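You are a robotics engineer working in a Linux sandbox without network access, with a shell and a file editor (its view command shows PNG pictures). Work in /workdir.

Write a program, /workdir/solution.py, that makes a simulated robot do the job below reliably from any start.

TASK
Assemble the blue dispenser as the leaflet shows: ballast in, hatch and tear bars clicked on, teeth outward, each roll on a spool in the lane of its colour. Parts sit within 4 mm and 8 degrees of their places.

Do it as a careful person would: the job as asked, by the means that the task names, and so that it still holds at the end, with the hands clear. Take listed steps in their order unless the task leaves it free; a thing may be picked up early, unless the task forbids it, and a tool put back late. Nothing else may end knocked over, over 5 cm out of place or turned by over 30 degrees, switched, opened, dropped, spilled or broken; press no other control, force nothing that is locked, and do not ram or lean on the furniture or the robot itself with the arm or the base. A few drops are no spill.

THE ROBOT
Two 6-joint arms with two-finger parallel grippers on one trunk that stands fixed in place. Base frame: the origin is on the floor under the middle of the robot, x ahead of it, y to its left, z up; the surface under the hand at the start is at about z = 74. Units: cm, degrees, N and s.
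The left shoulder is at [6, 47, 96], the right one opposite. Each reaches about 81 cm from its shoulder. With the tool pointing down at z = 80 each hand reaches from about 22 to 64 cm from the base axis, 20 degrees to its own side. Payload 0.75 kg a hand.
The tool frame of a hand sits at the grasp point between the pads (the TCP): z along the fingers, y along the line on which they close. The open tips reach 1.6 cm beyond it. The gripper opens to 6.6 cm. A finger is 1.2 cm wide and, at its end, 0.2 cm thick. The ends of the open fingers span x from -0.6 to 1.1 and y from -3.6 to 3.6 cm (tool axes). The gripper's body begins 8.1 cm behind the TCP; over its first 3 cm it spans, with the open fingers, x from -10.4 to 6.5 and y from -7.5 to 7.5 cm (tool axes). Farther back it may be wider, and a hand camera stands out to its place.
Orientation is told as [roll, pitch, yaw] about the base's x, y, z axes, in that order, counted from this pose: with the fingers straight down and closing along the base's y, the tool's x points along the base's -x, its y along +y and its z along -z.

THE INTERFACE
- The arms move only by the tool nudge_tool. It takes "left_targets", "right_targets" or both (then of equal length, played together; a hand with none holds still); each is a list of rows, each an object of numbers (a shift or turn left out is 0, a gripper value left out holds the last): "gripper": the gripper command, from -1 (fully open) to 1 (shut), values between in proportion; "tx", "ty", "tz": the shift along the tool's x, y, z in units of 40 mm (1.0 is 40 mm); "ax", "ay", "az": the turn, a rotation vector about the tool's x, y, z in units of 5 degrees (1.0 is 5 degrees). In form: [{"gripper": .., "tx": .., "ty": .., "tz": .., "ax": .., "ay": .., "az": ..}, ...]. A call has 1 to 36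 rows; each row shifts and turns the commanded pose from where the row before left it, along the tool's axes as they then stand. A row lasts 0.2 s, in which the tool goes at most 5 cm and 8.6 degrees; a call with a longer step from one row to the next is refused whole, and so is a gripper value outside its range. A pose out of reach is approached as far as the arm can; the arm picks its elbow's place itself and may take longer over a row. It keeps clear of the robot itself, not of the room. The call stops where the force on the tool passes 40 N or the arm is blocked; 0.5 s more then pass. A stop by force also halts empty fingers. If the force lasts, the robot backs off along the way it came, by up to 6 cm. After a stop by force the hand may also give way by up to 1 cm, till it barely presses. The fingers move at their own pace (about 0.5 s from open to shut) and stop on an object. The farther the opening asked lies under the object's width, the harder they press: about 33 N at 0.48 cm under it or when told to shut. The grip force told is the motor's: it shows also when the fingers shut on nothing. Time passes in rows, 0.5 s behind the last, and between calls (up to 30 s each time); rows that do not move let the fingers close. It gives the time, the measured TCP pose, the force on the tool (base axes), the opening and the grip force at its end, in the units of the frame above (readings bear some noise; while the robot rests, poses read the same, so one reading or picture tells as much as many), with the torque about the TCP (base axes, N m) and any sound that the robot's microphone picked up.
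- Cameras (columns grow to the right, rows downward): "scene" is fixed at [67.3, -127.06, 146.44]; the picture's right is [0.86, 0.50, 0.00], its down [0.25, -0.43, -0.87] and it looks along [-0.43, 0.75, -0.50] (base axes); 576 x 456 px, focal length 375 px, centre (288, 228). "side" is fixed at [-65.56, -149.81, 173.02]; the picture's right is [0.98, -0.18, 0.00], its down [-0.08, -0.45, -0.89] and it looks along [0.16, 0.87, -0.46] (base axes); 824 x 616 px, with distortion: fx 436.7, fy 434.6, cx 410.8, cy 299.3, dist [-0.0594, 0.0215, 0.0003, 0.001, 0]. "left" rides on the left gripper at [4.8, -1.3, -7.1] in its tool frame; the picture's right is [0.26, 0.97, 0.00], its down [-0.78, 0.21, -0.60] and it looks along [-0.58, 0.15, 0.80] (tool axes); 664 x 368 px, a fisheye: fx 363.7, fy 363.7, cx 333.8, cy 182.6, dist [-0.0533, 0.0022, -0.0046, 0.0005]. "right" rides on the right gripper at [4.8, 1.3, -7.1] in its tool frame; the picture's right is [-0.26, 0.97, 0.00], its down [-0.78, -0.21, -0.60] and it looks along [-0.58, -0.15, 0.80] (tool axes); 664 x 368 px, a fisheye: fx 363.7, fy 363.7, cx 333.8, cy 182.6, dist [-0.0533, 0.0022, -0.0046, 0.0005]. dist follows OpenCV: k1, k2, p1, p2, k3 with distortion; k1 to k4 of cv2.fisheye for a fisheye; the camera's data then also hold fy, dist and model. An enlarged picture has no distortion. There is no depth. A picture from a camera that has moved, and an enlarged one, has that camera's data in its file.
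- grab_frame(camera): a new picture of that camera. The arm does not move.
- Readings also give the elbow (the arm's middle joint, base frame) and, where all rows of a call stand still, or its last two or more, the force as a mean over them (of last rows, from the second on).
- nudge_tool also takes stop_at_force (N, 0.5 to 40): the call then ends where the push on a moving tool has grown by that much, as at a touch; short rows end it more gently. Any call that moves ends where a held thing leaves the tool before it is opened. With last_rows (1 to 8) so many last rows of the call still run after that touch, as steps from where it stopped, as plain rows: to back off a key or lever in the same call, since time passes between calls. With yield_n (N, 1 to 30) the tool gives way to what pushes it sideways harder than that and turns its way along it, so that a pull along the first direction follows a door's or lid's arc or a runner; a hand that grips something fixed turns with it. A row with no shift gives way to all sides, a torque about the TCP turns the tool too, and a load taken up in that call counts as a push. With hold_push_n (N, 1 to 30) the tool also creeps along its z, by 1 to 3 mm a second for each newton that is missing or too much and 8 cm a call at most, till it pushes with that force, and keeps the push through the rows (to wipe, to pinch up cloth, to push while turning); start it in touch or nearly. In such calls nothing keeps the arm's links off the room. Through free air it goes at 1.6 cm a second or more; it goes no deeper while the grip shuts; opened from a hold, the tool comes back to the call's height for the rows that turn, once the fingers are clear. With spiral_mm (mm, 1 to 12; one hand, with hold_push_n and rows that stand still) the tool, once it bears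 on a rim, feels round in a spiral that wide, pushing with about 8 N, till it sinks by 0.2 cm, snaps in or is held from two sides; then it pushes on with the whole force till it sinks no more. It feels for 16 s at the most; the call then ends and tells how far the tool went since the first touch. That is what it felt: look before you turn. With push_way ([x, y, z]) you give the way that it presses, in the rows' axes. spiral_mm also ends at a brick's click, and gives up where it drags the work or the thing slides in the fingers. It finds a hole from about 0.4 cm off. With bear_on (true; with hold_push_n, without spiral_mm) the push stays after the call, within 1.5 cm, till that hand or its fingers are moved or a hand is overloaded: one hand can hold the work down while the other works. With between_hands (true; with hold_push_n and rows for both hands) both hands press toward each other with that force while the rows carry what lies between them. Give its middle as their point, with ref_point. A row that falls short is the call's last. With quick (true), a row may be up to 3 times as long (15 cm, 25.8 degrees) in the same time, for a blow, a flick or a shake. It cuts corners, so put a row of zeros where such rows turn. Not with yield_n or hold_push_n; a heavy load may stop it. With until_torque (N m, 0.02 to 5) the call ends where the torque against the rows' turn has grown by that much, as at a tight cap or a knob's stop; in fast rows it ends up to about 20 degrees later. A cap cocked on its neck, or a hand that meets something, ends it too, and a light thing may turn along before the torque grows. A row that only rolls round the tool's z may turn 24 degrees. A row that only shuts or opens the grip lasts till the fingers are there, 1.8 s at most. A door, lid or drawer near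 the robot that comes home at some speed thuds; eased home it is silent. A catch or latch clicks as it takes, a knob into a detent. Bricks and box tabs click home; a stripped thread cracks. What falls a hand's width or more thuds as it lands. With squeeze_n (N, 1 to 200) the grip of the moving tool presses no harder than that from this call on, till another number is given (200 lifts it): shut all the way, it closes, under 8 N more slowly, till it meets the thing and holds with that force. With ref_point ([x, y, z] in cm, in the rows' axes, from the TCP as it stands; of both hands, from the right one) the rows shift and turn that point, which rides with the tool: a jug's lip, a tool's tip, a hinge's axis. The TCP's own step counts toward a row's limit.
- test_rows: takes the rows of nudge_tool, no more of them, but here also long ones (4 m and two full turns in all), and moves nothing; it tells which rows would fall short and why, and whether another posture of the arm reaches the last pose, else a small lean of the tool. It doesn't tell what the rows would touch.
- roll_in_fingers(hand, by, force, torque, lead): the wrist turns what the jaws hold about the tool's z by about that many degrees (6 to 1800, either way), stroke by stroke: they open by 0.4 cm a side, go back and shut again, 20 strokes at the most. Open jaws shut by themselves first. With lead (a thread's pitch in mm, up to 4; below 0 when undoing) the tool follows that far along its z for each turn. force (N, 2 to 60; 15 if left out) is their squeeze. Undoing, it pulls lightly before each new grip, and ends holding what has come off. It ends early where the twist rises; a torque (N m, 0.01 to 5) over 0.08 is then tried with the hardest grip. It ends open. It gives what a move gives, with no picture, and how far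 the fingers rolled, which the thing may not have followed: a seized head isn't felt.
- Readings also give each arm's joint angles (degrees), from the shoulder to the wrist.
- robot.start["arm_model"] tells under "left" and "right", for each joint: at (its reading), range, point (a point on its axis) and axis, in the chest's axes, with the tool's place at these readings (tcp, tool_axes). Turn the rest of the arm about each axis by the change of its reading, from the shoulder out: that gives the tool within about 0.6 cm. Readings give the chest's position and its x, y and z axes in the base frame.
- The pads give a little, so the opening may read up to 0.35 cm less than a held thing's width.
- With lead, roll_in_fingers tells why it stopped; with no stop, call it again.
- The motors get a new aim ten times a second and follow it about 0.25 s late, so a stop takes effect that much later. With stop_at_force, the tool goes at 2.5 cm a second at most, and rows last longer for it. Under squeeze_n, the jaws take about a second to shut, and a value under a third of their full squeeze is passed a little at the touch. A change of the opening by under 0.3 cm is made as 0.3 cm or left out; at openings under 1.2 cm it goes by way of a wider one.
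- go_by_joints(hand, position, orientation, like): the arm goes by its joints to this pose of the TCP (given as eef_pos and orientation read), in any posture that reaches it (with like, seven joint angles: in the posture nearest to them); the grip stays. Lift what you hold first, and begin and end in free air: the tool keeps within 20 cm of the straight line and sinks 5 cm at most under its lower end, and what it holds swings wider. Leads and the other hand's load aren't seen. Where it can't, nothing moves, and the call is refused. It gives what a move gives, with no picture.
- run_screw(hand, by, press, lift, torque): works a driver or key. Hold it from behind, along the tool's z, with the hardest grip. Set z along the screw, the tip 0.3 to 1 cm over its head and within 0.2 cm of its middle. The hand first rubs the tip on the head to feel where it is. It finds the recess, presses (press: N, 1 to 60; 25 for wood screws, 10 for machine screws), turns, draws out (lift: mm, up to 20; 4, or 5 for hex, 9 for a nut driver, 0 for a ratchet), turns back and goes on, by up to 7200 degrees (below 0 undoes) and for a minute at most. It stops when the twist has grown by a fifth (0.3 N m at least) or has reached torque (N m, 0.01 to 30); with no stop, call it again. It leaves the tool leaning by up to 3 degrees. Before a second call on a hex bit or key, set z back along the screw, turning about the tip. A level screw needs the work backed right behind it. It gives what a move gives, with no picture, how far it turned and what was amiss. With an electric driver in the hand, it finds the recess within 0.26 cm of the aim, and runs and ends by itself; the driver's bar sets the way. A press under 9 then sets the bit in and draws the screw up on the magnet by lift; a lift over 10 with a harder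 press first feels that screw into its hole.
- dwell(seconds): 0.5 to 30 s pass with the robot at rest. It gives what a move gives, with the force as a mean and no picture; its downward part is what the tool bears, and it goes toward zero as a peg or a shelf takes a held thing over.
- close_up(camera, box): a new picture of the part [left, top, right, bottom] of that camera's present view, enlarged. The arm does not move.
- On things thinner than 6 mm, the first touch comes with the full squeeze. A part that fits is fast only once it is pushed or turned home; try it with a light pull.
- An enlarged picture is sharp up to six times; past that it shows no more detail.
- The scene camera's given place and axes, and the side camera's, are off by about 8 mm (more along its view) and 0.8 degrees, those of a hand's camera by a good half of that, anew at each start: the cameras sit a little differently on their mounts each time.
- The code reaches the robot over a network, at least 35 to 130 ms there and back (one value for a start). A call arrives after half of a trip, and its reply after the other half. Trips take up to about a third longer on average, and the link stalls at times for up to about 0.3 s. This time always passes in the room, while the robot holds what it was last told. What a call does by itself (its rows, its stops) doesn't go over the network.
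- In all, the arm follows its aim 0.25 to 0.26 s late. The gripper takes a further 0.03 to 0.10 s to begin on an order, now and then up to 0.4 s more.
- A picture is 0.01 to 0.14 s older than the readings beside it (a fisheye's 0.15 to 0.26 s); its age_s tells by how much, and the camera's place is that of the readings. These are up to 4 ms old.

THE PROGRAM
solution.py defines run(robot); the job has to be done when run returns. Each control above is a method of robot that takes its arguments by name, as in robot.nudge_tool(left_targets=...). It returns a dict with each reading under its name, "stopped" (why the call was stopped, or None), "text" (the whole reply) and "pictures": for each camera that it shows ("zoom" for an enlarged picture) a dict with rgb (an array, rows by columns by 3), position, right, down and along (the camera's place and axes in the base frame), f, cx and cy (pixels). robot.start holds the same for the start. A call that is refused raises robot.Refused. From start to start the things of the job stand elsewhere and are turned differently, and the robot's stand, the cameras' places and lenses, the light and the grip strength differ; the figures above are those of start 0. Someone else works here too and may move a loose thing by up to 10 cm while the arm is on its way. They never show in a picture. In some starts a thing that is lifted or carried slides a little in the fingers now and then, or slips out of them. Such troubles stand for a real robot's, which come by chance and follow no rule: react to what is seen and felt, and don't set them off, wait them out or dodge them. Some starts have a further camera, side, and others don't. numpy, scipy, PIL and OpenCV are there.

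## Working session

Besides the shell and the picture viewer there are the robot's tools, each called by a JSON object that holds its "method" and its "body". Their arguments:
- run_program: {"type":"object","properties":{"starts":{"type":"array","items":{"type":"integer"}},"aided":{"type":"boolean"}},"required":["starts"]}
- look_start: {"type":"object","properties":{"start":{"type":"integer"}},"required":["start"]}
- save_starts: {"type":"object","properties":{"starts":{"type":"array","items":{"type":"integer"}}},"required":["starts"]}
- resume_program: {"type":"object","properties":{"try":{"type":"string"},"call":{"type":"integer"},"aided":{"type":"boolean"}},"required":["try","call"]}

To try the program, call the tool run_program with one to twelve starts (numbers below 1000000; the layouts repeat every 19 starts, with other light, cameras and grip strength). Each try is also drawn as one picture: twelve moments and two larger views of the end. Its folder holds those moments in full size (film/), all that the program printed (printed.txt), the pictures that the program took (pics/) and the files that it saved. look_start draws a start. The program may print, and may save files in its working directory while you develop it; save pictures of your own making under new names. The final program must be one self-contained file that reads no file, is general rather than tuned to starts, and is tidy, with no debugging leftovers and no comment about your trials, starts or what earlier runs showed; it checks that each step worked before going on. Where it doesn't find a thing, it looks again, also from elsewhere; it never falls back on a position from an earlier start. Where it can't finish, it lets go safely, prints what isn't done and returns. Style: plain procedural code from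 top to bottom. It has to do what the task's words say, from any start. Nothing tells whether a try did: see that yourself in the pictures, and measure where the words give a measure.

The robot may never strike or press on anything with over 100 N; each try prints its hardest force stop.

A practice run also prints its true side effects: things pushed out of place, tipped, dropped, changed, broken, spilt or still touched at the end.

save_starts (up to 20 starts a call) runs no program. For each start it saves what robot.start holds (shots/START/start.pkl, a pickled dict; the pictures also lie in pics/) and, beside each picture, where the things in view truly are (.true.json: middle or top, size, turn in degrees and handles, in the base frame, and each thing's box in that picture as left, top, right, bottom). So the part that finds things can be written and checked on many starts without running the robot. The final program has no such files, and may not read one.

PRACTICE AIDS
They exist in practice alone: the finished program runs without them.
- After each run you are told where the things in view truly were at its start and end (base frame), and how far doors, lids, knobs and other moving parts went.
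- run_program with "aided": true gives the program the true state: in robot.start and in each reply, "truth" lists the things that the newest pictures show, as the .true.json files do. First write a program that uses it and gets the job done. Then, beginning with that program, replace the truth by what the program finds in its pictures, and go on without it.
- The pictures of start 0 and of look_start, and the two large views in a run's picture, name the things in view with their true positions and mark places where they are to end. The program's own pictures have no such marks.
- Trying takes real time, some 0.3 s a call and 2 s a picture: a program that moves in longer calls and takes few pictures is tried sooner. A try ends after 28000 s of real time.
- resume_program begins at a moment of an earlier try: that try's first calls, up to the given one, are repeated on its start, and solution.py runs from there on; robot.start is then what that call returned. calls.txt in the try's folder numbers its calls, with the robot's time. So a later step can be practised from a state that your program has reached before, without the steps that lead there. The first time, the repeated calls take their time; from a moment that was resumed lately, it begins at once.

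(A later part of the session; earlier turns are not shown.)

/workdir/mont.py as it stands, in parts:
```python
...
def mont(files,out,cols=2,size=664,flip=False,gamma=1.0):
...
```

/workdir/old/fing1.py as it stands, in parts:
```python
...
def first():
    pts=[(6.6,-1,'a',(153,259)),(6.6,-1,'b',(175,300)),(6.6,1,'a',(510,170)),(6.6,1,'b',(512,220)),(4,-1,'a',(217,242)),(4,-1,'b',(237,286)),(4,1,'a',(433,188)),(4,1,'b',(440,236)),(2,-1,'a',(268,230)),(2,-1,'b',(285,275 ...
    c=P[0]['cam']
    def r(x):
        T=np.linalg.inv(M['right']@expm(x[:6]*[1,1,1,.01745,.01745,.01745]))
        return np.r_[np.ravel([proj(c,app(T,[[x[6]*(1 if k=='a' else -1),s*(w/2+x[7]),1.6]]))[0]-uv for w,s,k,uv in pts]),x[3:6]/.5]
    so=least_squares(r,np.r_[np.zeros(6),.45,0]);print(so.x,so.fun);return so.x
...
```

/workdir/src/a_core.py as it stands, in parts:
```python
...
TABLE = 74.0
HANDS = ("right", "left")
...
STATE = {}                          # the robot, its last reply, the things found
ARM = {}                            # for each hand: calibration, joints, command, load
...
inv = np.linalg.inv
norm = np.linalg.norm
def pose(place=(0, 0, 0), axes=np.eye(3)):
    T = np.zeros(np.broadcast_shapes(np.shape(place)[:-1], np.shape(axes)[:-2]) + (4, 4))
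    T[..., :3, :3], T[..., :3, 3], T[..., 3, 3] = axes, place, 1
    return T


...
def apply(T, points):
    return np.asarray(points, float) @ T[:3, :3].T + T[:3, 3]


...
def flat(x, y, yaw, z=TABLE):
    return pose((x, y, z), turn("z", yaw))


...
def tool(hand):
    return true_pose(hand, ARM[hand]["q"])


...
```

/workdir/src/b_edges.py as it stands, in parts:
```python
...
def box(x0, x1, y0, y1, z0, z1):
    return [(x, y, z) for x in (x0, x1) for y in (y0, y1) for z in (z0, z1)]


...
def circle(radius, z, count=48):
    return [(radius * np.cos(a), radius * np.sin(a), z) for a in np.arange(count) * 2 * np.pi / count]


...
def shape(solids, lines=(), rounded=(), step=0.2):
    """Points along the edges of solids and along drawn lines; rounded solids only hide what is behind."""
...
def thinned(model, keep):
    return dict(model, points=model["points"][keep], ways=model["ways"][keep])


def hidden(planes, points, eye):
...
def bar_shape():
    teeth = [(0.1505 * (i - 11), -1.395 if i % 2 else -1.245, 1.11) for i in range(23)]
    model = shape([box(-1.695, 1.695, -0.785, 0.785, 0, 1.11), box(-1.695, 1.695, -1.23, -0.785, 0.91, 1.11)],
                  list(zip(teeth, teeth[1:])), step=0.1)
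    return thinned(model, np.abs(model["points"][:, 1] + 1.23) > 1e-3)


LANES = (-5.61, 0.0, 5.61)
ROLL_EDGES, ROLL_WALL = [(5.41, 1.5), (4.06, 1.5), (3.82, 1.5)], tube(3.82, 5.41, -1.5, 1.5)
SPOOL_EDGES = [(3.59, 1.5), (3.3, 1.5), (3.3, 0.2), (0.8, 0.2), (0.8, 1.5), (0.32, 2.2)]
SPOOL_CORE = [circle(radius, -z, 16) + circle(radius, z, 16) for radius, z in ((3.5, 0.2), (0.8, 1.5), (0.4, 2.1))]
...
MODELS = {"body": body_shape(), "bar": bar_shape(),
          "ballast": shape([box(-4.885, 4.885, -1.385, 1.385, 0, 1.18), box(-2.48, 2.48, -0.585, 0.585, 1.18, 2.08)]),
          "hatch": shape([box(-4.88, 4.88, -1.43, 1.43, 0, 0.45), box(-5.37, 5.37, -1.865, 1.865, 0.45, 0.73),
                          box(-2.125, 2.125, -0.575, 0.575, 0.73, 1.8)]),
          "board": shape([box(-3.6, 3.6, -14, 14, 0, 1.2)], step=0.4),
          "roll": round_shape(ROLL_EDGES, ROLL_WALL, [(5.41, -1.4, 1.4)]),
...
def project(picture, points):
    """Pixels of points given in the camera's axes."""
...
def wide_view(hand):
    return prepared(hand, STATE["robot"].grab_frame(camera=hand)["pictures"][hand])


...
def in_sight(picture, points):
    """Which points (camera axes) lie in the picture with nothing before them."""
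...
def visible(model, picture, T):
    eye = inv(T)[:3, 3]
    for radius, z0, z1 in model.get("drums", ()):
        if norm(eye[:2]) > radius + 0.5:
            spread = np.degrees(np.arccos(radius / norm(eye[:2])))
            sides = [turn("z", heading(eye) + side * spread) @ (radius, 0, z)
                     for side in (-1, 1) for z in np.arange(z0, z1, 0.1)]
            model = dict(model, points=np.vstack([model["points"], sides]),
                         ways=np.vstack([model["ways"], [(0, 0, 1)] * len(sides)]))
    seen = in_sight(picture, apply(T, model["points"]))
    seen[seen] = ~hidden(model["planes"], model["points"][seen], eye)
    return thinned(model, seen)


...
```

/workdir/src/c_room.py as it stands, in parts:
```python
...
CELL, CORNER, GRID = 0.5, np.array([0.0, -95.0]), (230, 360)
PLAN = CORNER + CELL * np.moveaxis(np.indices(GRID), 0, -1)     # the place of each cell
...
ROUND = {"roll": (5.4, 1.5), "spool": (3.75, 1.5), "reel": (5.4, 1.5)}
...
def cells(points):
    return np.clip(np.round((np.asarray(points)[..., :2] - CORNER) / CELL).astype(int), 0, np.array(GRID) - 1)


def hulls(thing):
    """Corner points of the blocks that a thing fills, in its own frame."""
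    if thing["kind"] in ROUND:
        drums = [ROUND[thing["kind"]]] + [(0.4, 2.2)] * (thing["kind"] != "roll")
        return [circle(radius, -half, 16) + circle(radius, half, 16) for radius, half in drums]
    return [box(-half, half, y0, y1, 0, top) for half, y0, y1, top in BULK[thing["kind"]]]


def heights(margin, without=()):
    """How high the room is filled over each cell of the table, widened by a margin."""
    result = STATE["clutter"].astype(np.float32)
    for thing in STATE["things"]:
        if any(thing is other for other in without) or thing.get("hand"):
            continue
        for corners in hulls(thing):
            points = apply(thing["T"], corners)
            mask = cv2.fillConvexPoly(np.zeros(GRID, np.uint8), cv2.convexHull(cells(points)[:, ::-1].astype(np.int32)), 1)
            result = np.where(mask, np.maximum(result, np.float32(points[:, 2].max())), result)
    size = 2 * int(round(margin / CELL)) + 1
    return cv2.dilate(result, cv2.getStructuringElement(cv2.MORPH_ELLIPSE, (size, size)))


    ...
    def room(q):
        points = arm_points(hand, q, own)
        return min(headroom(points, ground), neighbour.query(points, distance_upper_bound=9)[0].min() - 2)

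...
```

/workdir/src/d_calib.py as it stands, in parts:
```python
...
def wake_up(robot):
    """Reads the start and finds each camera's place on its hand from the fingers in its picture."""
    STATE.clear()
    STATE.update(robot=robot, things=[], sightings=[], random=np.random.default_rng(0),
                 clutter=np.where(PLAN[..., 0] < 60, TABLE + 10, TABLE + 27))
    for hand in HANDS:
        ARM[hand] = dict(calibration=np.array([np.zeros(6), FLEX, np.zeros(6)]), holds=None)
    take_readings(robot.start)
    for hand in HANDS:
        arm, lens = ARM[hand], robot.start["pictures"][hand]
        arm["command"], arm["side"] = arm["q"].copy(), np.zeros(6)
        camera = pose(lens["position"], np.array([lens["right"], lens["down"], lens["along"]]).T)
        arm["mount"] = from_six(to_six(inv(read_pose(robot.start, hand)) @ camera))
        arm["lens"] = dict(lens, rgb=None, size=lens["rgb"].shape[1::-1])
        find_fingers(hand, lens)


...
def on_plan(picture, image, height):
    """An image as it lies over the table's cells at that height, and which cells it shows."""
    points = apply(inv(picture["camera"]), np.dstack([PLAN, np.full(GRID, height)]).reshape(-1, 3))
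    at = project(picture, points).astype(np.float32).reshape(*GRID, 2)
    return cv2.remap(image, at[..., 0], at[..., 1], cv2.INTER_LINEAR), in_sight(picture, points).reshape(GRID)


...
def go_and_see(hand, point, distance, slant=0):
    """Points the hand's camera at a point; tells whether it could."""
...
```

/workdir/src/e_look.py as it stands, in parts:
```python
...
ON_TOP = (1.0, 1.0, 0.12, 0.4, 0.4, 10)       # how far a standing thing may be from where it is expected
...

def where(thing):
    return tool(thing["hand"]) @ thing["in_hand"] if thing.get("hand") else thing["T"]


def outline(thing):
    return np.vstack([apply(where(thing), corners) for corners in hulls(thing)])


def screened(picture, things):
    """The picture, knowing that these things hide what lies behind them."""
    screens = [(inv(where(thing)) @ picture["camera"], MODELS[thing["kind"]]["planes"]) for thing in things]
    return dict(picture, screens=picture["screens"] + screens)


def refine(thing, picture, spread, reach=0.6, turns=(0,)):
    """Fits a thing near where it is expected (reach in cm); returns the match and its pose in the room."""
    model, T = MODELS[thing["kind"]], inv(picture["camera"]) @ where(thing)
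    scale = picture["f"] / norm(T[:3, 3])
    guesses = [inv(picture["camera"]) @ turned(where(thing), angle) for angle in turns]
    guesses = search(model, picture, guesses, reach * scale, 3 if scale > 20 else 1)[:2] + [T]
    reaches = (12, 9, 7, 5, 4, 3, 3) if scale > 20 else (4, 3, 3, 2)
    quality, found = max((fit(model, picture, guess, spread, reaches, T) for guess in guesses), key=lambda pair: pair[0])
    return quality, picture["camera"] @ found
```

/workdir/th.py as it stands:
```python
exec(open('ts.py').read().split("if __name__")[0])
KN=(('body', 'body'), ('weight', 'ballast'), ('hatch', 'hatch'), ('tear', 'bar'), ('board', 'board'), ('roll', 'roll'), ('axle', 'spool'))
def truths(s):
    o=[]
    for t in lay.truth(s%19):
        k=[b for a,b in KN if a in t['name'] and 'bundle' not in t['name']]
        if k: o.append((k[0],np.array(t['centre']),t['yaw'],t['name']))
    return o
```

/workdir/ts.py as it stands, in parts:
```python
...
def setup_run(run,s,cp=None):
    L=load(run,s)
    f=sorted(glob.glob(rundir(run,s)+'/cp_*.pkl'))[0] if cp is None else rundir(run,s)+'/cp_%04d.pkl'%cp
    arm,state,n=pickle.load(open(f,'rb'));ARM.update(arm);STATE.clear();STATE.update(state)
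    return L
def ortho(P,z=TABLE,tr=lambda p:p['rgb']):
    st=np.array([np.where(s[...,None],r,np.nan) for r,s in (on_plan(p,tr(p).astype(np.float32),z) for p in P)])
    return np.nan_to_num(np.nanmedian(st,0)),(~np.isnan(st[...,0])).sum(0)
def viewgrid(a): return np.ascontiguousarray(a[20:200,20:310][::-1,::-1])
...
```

View /workdir/v/a.png

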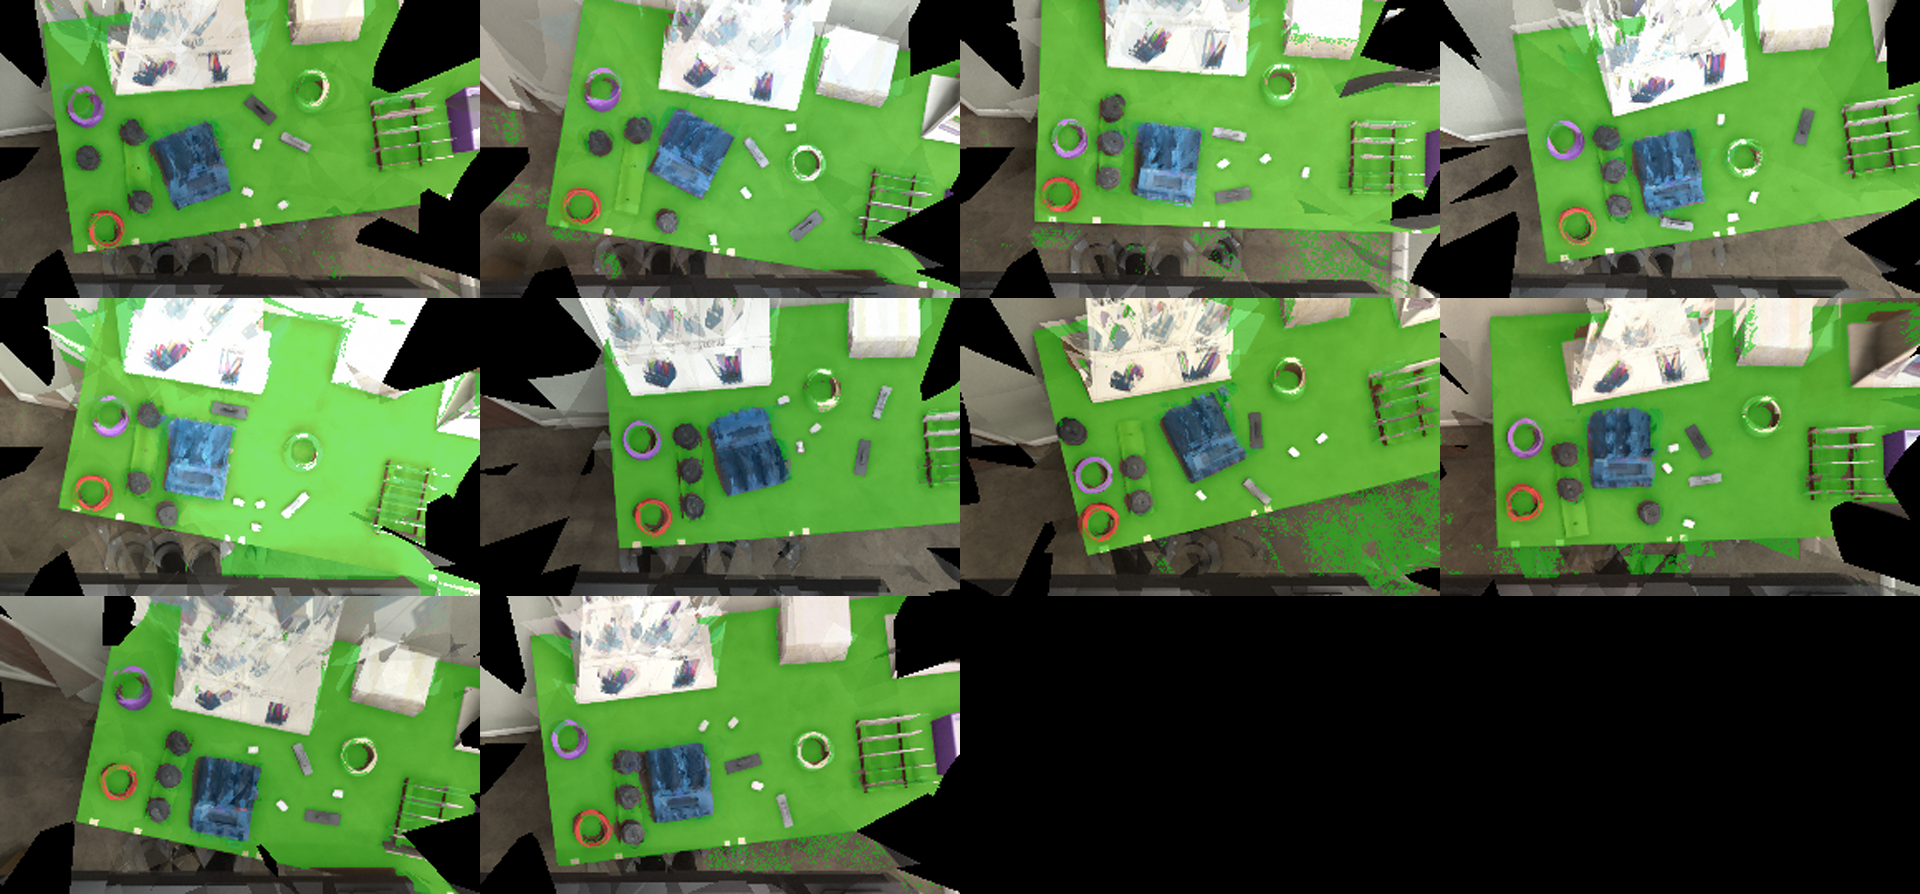

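```bash
cd /workdir && python3 - <<'EOF'
s=open('src/b_edges.py').read()
s=s.replace('''    model = shape([box(-1.695, 1.695, -0.785, 0.785, 0, 1.11), box(-1.695, 1.695, -1.23, -0.785, 0.91, 1.11)],
                  list(zip(teeth, teeth[1:])), step=0.1)
    return thinned(model, np.abs(model["points"][:, 1] + 1.23) > 1e-3)
''','''    block = box(-1.695, 1.695, -0.785, 0.785, 0, 1.11)
    model = shape([block, box(-1.695, 1.695, -1.23, -0.785, 0.91, 1.11)], list(zip(teeth, teeth[1:])), step=0.1)
    return dict(thinned(model, np.abs(model["points"][:, 1] + 1.23) > 1e-3),
                from_afar=shape([block, box(-1.695, 1.695, -1.32, -0.785, 0.91, 1.11)], step=0.15))
''')
s=s.replace('''    eye = inv(T)[:3, 3]
    for radius''','''    eye = inv(T)[:3, 3]
    if picture["f"] / norm(eye) < 20:
        model = model.get("from_afar", model)
    for radius''')
s=s.replace('''shape([box(-3.6, 3.6, -14, 14, 0, 1.2)], step=0.4)''','''shape([box(-3.6, 3.6, -14, 14, 0, 1.2)], step=0.3)''')
s=s.replace('''LANES = (-5.61, 0.0, 5.61)
''','''LANES = (-5.61, 0.0, 5.61)
HOLES = (-10.0, 0.0, 10.0)
''')
open('src/b_edges.py','w').write(s)

s=open('src/c_room.py').read()
s=s.replace('''def heights(margin, without=()):
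    """How high the room is filled over each cell of the table, widened by a margin."""
    result = STATE["clutter"].astype(np.float32)
    for thing in STATE["things"]:
        if any(thing is other for other in without) or thing.get("hand"):
            continue
        for corners in hulls(thing):
            points = apply(thing["T"], corners)
            mask = cv2.fillConvexPoly(np.zeros(GRID, np.uint8), cv2.convexHull(cells(points)[:, ::-1].astype(np.int32)), 1)
            result = np.where(mask, np.maximum(result, np.float32(points[:, 2].max())), result)
    size = 2 * int(round(margin / CELL)) + 1
    return cv2.dilate(result, cv2.getStructuringElement(cv2.MORPH_ELLIPSE, (size, size)))
''','''def where(thing):
    return tool(thing["hand"]) @ thing["in_hand"] if thing.get("hand") else thing["T"]


def outline(thing):
    return np.vstack([apply(where(thing), corners) for corners in hulls(thing)])


def known(*kinds):
    return [thing for thing in STATE["things"] if thing["kind"] in kinds]


def standing(*without):
    """The things that no hand holds, but for these."""
    return [thing for thing in STATE["things"] if not thing.get("hand") and not any(thing is other for other in without)]


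def footprint(points):
    return cv2.fillConvexPoly(np.zeros(GRID, np.uint8), cv2.convexHull(cells(points)[:, ::-1].astype(np.int32)), 1) > 0


def widened(image, margin):
    size = 2 * int(round(margin / CELL)) + 1
    return cv2.dilate(image.astype(np.float32), cv2.getStructuringElement(cv2.MORPH_ELLIPSE, (size, size))).astype(image.dtype)


def heights(margin, things=None):
    """How high the room is filled over each cell of the table, widened by a margin."""
    result = STATE["clutter"]
    for thing in standing() if things is None else things:
        for corners in hulls(thing):
            points = apply(thing["T"], corners)
            result = np.maximum(result, footprint(points) * points[:, 2].max())
    return widened(result, margin)
''')
open('src/c_room.py','w').write(s)
s=open('src/e_look.py').read()
a=s.index('def where');b=s.index('def screened')
open('src/e_look.py','w').write(s[:a]+s[b:])
s=open('src/d_calib.py').read()
s=s.replace("np.where(PLAN[..., 0] < 60, TABLE + 10, TABLE + 27)","TABLE + np.where(PLAN[..., 0] < 60, 10.0, 27.0)")
open('src/d_calib.py','w').write(s)
EOF
cat > src/f_survey.py <<'EOF'


# ---------------------------------------------------------------- finding things on the table

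FINE, LEVELS, FIELD = 0.2, np.arange(0, 4.6, 0.5), np.array([330, 500])
WANTED = {"roll": 3, "spool": 3, "board": 1, "hatch": 1, "ballast": 1, "bar": 3}
RESTS = {"roll": [pose((0, 0, 1.5))], "spool": [pose((0, 0, 2.2)), pose((0, 0, 2.7))], "board": [pose()],
         "hatch": [pose()], "ballast": [pose()], "bar": [pose()]}


def take_survey(places, distance=40):
    pictures = []
    for hand in HANDS[::-1]:
        for x, y in places:
            if (y > 0) == (hand == "left") and go_and_see(hand, (x, y, TABLE), distance):
                pictures.append(wide_view(hand))
    return pictures


def whole_table():
    rows = [[(x, known("body")[0]["T"][1, 3] + y) for x in (34, 51, 68)] for y in (32, 15, -4, -22, -40)]
    return [place for i, row in enumerate(rows) for place in row[::(-1) ** i]]


def bare_table(pictures):
    """The cells in which the pictures show the table's own warm colour."""
    near = norm(PLAN - known("body")[0]["T"][:2, 3], axis=2) < 32
    votes, views = np.zeros(GRID), np.zeros(GRID)
    for hand in {picture["hand"] for picture in pictures}:
        plans = [on_plan(picture, np.log(picture["rgb"] + np.float32(8)), TABLE) for picture in pictures if picture["hand"] == hand]
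        sample = np.vstack([colours[shown & near] for colours, shown in plans])
        usual = ARM[hand].setdefault("table", np.median(sample[sample[:, 0] - sample[:, 2] > 0.05], axis=0))
        for colours, shown in plans:
            red, green, blue = np.moveaxis(colours, 2, 0)
            least = np.where((usual[0] > np.log(235)) & (red > np.log(260)), 0.03, 0.6 * (usual[0] - usual[2]))
            votes += shown * ((red - blue > least) & (np.abs(2 * green - red - blue) < 0.35) & (red > usual[0] - 0.55))
            views += shown
    return votes > 0.3 * views


def map_clutter(bare):
    """Takes what is neither bare table nor a known thing for a heap that rises from its rim."""
    table = widened(~widened(~bare, 2), 2)
    within = np.maximum.accumulate(table, axis=0) & np.maximum.accumulate(table[:, ::-1], axis=1)[:, ::-1]
    accounted = widened(np.any([footprint(outline(thing)) for thing in standing()], axis=0), 1.5)
    unknown = ndimage.binary_opening(within & ~bare & ~accounted) | (PLAN[..., 0] > 88)
    heap = ndimage.distance_transform_edt(~widened(~widened(unknown, 2.5), 2.5)) * CELL
    STATE["clutter"] = TABLE + np.where(PLAN[..., 0] < 18.5, 9.5, np.minimum(2.5 * (heap > 0) + 1.5 * heap, 27))
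    STATE["tabletop"] = footprint(np.vstack([outline(thing) for thing in standing()]))


def edge_volume(pictures, corner):
    """Edges that the pictures agree on, at each height over the table; an edge's angle is twice its normal's."""
    coarse = corner + FINE * (np.moveaxis(np.indices(FIELD // 5), 0, -1) * 5 + 2)
    edges, views = np.zeros((len(LEVELS), *FIELD), np.complex64), np.zeros((len(LEVELS), *FIELD), np.float32)
    for picture, (i, level) in itertools.product(pictures, enumerate(LEVELS)):
        points = apply(inv(picture["camera"]), np.c_[coarse.reshape(-1, 2), np.full(coarse[..., 0].size, TABLE + level)])
        shown = ndimage.binary_erosion(in_sight(picture, points).reshape(FIELD // 5)).repeat(5, 0).repeat(5, 1)
        at = cv2.resize(project(picture, points).astype(np.float32).reshape(coarse.shape), None, fx=5, fy=5)
        image = cv2.remap(picture["smooth"], at, None, cv2.INTER_LINEAR)
        slope = np.sum(np.square(cv2.Sobel(image, cv2.CV_32F, 0, 1) + 1j * cv2.Sobel(image, cv2.CV_32F, 1, 0)), axis=2)
        edges[i] += shown * slope / (np.abs(slope) + 12)
        views[i] += shown
    return ndimage.gaussian_filter(edges / np.maximum(views, 2), (0, 0.8, 0.8))


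def likely_places(kind, edges, corner, count):
    """The poses at which a kind of thing best fits the edges, each with its score."""
    model = MODELS[kind].get("from_afar", MODELS[kind])
    step = 360 if kind in ROUND else min(40 / norm(model["points"], axis=1).max(), 15)
    padded = np.pad(edges, ((0, 0), (80, 80), (80, 80)))
    in_hole = np.zeros(FIELD + 160)
    for spool in known("spool", "reel") if kind == "board" else ():
        cv2.circle(in_hole, np.round((spool["T"][:2, 3] - corner) / FINE + 80).astype(int)[::-1].tolist(), 2, 0.1, -1)
    poses, best, which = [], np.zeros(FIELD), np.zeros(FIELD, int)
    for rest in RESTS[kind]:
        seen = thinned(model, ~hidden(model["planes"], model["points"], apply(inv(rest), (0, 0, 60))))
        seen = thinned(seen, np.random.default_rng(0).permutation(len(seen["points"]))[:120])
        for yaw in np.arange(0, 360 if kind == "bar" else 180, step):
            T = flat(0, 0, yaw, 0) @ rest
            points, ways = apply(T, seen["points"]), seen["ways"] @ T[:3, :3].T
            spots = np.round(points[:, [2, 0, 1]] / (0.5, FINE, FINE) + (0, 80, 80)).astype(int).clip(0, (len(LEVELS) - 1, 160, 160))
            normals = (-np.square(ways[:, 0] - 1j * ways[:, 1]) / len(ways)).astype(np.complex64)
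            score = sum(padded[i, u:u + FIELD[0], v:v + FIELD[1]] * normal for (i, u, v), normal in zip(spots, normals)).real
            for u, v in np.round(np.outer(HOLES, T[:2, 1]) / FINE + 80).astype(int):
                score += in_hole[u:u + FIELD[0], v:v + FIELD[1]]
            best, which = np.maximum(best, score), np.where(score > best, len(poses), which)
            poses.append(T)
    peaks = np.argwhere((best == ndimage.maximum_filter(best, 15)) & (best > 0.1))
    peaks = peaks[np.argsort(-best[tuple(peaks.T)])[:count]]
    return [(best[tuple(peak)], flat(*(corner + FINE * peak), 0) @ poses[which[tuple(peak)]]) for peak in peaks]


def best_views(thing, pictures):
    """The pictures that show most of a thing, the nearest first."""
    shares = [in_sight(picture, apply(inv(picture["camera"]), outline(thing))).mean() for picture in pictures]
    ranks = [norm(picture["camera"][:3, 3] - thing["T"][:3, 3]) - 100 * share for picture, share in zip(pictures, shares)]
    return [pictures[i] for i in np.argsort(ranks)[:3] if shares[i] >= 0.5]


def colour_at(points, pictures):
    """Red and blue against green at points of the room."""
    samples = []
    for picture in pictures:
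        local = apply(inv(picture["camera"]), points)
        pixels = project(picture, local)[in_sight(picture, local)].round().astype(int)
        samples.append(np.log(picture["rgb"][pixels[:, 1], pixels[:, 0]] + 8.0))
    red, green, blue = np.median(np.vstack(samples), axis=0)
    return np.array([red - green, blue - green])


def read_lane_colours(pictures):
    body = known("body")[0]
    pictures = [screened(picture, [body]) for picture in pictures]
    STATE["lane colours"] = [colour_at(apply(body["T"], [(x + along, -2.82, 3.85) for along in np.linspace(-1, 1, 9)]), pictures)
                             for x in LANES]


def recognise(pictures, bare):
    """Adds the things that the job needs and that are not known yet, as far as the pictures show them."""
    corner = np.array([18, known("body")[0]["T"][1, 3] - 54])
    edges = edge_volume(pictures, corner)
    field = tuple(np.moveaxis(cells(corner + FINE * np.moveaxis(np.indices(FIELD), 0, -1)), -1, 0))
    for kind, count in WANTED.items():
        count -= len(known(kind, "reel") if kind in ROUND else known(kind))
        if count == 0:
            continue
        others = [thing for thing in standing() if thing["kind"] != "board" and not (kind == "spool" and thing["kind"] == "roll")]
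        taken = widened(np.any([footprint(outline(thing)) for thing in others], axis=0), 0.5)
        blank = taken if kind in ROUND else taken | widened(~widened(bare, 3.5), 4)
        views = [screened(picture, others) for picture in pictures]
        found = []
        for score, T in likely_places(kind, edges * ~blank[field], corner, count + 4):
            thing = dict(kind=kind, T=T)
            fits = [refine(thing, picture, ON_TOP, 0.5) for picture in best_views(thing, views)]
            if fits:
                thing["T"] = max(fits, key=lambda pair: pair[0])[1]
                own = footprint(outline(thing))
                ring = widened(own, 2) & ~widened(own, 1) & ~taken
                apart = 0.5 if kind in ("roll", "board") else (bare[ring].sum() + 1) / (ring.sum() + 2) - bare[own].mean()
                found.append((score + np.mean([quality for quality, _ in fits]) + apart / 2, len(found), thing))
                NOTE(thing, score, np.mean([quality for quality, _ in fits]), apart)
        for score, _, thing in sorted(found, reverse=True):
            if count and score > 1.0 and all(norm(thing["T"][:2, 3] - other["T"][:2, 3]) > 2.5 for other in known(kind)):
                if kind == "roll":
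                    colour = colour_at(apply(thing["T"], circle(4.75, 1.5)), best_views(thing, views))
                    thing["lane"] = int(norm(STATE["lane colours"] - colour, axis=1).argmin())
                STATE["things"].append(thing)
                count -= 1
EOF
cat > ts3.py <<'EOF'
exec(open('th.py').read())
def NOTE(t,sc,q,ap):
    k,T=t['kind'],t['T']
    d=min(TR,key=lambda t:norm(t[1][:2]-T[:2,3])+(0 if t[0]==k else 1));ok=norm(d[1][:2]-T[:2,3])<2
    if ok and d[0]==k: good.setdefault(k,[]).append(round(sc+q+ap/2,2))
    else: bad.setdefault(k,[]).append((round(sc+q+ap/2,2),'%s[%d,%d]'%(d[0] if ok else '',*T[:2,3])))
ims=[]
for s in map(int,sys.argv[3:]):
    L=setup_run(sys.argv[1],s);P=[pic(e) for e in L if e['kind']=='pic' and e['tag']=='survey'];TR=truths(s);body=STATE['things'][0];good={};bad={}
    STATE['clutter']=STATE['clutter']*1.;t0=time.time();read_lane_colours(P);b=bare_table(P);recognise(P,b);map_clutter(b)
    print(s,'%.0fs'%(time.time()-t0),len(STATE['things']),[t['lane'] for t in sorted(known('roll'),key=lambda t:[n[3] for n in TR if n[0]=='roll' and norm(n[1][:2]-t['T'][:2,3])<2])],' | '.join('%s %.2f/%d %.2f%s'%(k,min(good.get(k,[0])),len(good.get(k,[])),*max(bad.get(k,[(0,'')]))) for k in WANTED))
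    o,n=ortho(P);h=heights(0)-TABLE;o=o*.6+np.dstack([np.minimum(h*12,100)+20*(h>0),STATE['tabletop']*40,0*h]);ims.append(viewgrid(o[...,::-1]).clip(0,255).astype(np.uint8))
mont(ims,sys.argv[2],5,390)
EOF
python3 ts3.py 19 v/a.png 0 1 2 3 4 > o1.txt 2>e1.txt & python3 ts3.py 19 v/b.png 5 6 7 8 9 > o2.txt 2>/dev/null; wait; cat o1.txt o2.txt; grep -v -i "nan" e1.txt | tail -5; python3 -c "
import cv2,numpy as np;cv2.imwrite('v/a.png',np.vstack([cv2.imread('v/a.png'),cv2.imread('v/b.png')]))"
```

```text
0 35s 13 [0, 1, 2] roll 1.59/3 0.94spool[38,17] | spool 1.53/3 0.81roll[66,33] | board 1.60/1 1.21spool[56,19] | hatch 1.66/1 1.21ballast[56,-29] | ballast 1.69/1 0.56[49,20] | bar 1.38/3 0.69[45,20]
1 33s 13 [0, 1, 2] roll 1.67/3 0.94spool[33,4] | spool 1.51/3 0.84roll[70,22] | board 1.62/1 1.29[42,14] | hatch 1.64/1 1.24ballast[54,-23] | ballast 1.78/1 0.57[47,15] | bar 1.42/3 0.95[67,-34]
2 32s 13 [0, 1, 2] roll 1.66/3 0.99spool[45,14] | spool 1.50/3 0.79roll[72,-36] | board 1.56/1 1.07[81,1] | hatch 1.63/1 1.07ballast[59,-21] | ballast 1.73/1 0.73[29,-18] | bar 1.25/3 0.86[79,13]
3 29s 13 [0, 1, 2] roll 1.64/3 0.97spool[37,5] | spool 1.56/3 0.72roll[56,21] | board 1.33/1 1.04spool[38,5] | hatch 1.62/1 1.15ballast[31,-11] | ballast 1.91/1 0.50[40,0] | bar 1.37/3 1.05[65,6]
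4 25s 12 [0, 1, 2] roll 1.31/3 0.96spool[43,17] | spool 1.46/3 0.80roll[52,-31] | board 1.50/1 1.18[60,14] | hatch 1.69/1 1.08ballast[37,-29] | ballast 1.53/1 0.64[49,11] | bar 1.08/2 0.70[39,42]
5 34s 12 [0, 1, 2] roll 1.56/3 0.94spool[47,-3] | spool 1.52/3 0.72roll[70,-43] | board 1.08/1 0.94[67,-13] | hatch 1.55/1 1.15ballast[67,-61] | ballast 1.72/1 0.35[70,-9] | bar 1.49/2 0.72[36,13]
6 35s 13 [0, 1, 2] roll 1.63/3 1.00spool[48,6] | spool 1.51/3 0.73roll[32,17] | board 1.48/1 1.17[54,7] | hatch 1.59/1 1.21ballast[41,-29] | ballast 1.79/1 0.76[43,9] | bar 1.48/3 0.94[26,-3]
7 28s 13 [0, 1, 2] roll 1.64/3 0.92spool[51,21] | spool 1.53/3 0.72roll[56,34] | board 1.56/1 0.97[75,-7] | hatch 1.66/1 1.10ballast[45,-20] | ballast 1.59/1 0.67[32,21] | bar 1.42/3 0.81[29,20]
8 31s 13 [0, 1, 2] roll 1.62/3 0.97spool[44,8] | spool 1.52/3 0.75roll[70,19] | board 1.26/1 0.98[66,-6] | hatch 1.51/1 1.17ballast[50,-31] | ballast 1.80/1 0.49[70,7] | bar 1.40/3 1.04[60,-21]
9 26s 13 [0, 1, 2] roll 1.59/3 0.94spool[39,14] | spool 1.52/3 0.76roll[52,-39] | board 1.53/1 0.98[73,2] | hatch 1.56/1 1.07ballast[35,-32] | ballast 1.78/1 0.28[25,-12] | bar 0.52/4 0.86[35,17]
```

View /workdir/v/a.png

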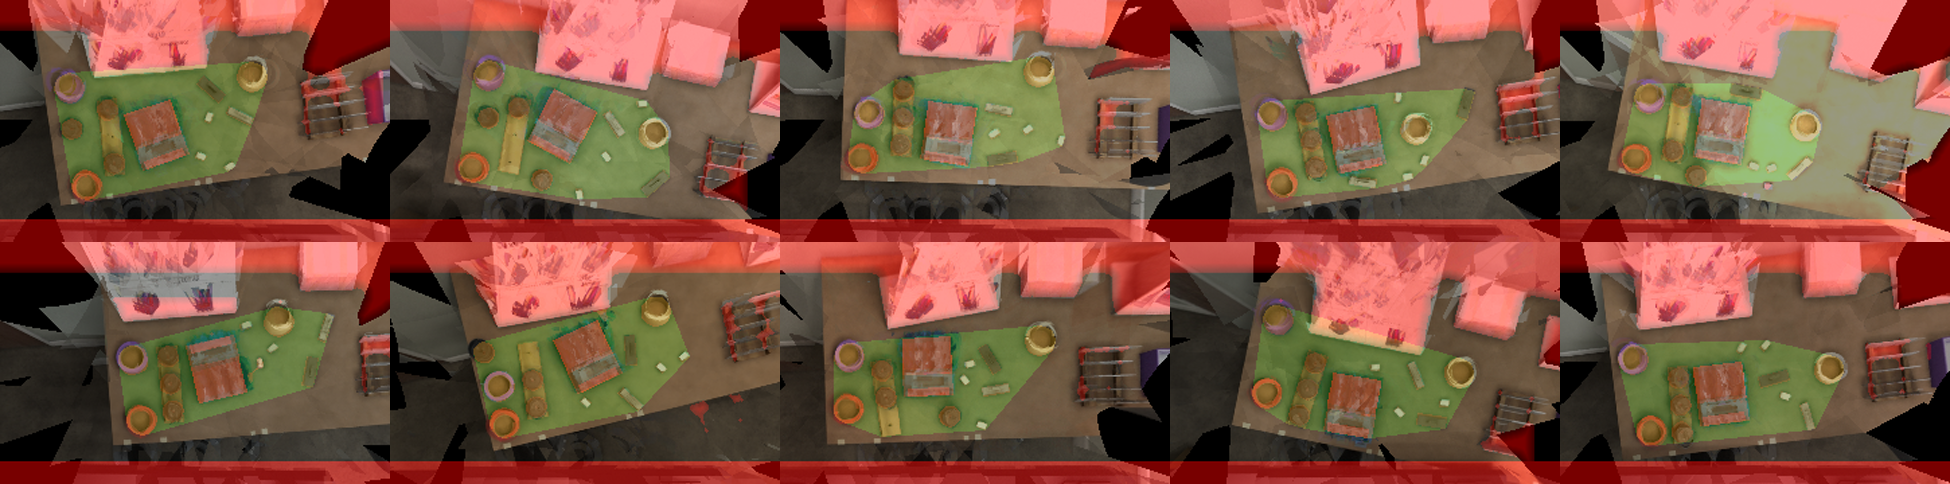

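```bash
cd /workdir && python3 - <<'EOF'
s=open('src/f_survey.py').read()
s=s.replace('''    """The cells in which the pictures show the table's own warm colour."""''','''    """For each cell, the share of the pictures that show the table's own warm colour there."""''')
s=s.replace('''    return votes > 0.3 * views
''','''    return votes / np.maximum(views, 1)
''')
a=s.index('def map_clutter');b=s.index('def edge_volume')
s=s[:a]+'''def map_clutter(bare):
    """Takes what is neither bare table nor a known thing for a heap that rises from its rim."""
    table = widened(~widened(bare < 0.3, 2), 2)
    within = np.maximum.accumulate(table, axis=0) & np.maximum.accumulate(table[:, ::-1], axis=1)[:, ::-1]
    things = np.any([footprint(outline(thing)) for thing in standing()], axis=0)
    odd = ndimage.binary_opening(bare < np.select([widened(things, 1.5), widened(things, 7)], [0, 0.3], 0.65))
    behind = np.maximum.accumulate(~widened(~(odd & within), 2.5), axis=0)
    unknown = odd & (within | behind) & (PLAN[..., 0] > 33) | (PLAN[..., 0] > 88)
    heap = ndimage.distance_transform_edt(~widened(~widened(unknown, 2.5), 2.5)) * CELL
    STATE["clutter"] = TABLE + np.where(PLAN[..., 0] < 18.5, 9.5, np.minimum(2.5 * (heap > 0) + 1.5 * heap, 27))
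    STATE["tabletop"] = footprint(np.vstack([outline(thing) for thing in standing()]))


'''+s[b:]
s=s.replace('def likely_places(kind, edges, corner, count):','def likely_places(kind, edges, corner, count, bonus):')
s=s.replace('''for (i, u, v), normal in zip(spots, normals)).real
''','''for (i, u, v), normal in zip(spots, normals)).real + bonus
''')
s=s.replace('''        blank = taken if kind in ROUND else taken | widened(~widened(bare, 3.5), 4)
''','''        blank = taken if kind in ROUND else taken | widened(~widened(bare > 0.3, 3.5), 4)
        islands = (ndimage.gaussian_filter(bare, 4) - ndimage.gaussian_filter(bare, 1)) * ~blank * (kind == "bar") / 3
''')
s=s.replace("corner, count + 4):","corner, count + 3, islands[field]):")
s=s.replace("(bare[ring].sum() + 1) / (ring.sum() + 2) - bare[own].mean()","(np.sum(bare[ring] > 0.3) + 1) / (ring.sum() + 2) - np.mean(bare[own] > 0.3)")
open('src/f_survey.py','w').write(s)
EOF
python3 ts3.py 19 v/a.png 0 1 2 3 4 > o1.txt 2>e1.txt & python3 ts3.py 19 v/b.png 5 6 7 8 9 > o2.txt 2>/dev/null; wait; cat o1.txt o2.txt | cut -d'|' -f1,6 ; grep -v -i "nan" e1.txt | tail -5; python3 -c "
import cv2,numpy as np;cv2.imwrite('v/a.png',np.vstack([cv2.imread('v/a.png'),cv2.imread('v/b.png')]))"
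```

```text
0 24s 13 [0, 1, 2] roll 1.59/3 0.94spool[38,17] | bar 1.59/3 0.88[31,-23]
1 23s 13 [0, 1, 2] roll 1.67/3 0.94spool[33,4] | bar 1.64/3 0.99[27,-56]
2 23s 13 [0, 1, 2] roll 1.66/3 0.99spool[45,14] | bar 1.48/3 1.01[29,-15]
3 23s 13 [0, 1, 2] roll 1.64/3 0.97spool[37,5] | bar 1.58/3 0.96[63,-62]
4 23s 13 [0, 1, 2] roll 1.31/3 0.96spool[43,17] | bar 1.30/3 1.01[26,-13]
5 23s 13 [0, 1, 2] roll 1.56/3 0.94spool[47,-3] | bar 1.61/3 1.05[25,12]
6 24s 13 [0, 1, 2] roll 1.63/3 1.00spool[48,6] | bar 1.70/3 1.10[76,-65]
7 23s 13 [0, 1, 2] roll 1.64/3 0.92spool[51,21] | bar 1.61/3 0.97[24,13]
8 23s 13 [0, 1, 2] roll 1.62/3 0.97spool[44,8] | bar 1.60/3 1.13[60,-21]
9 25s 13 [0, 1, 2] roll 1.59/3 0.94spool[39,14] | bar 1.73/3 0.97[72,-9]
```

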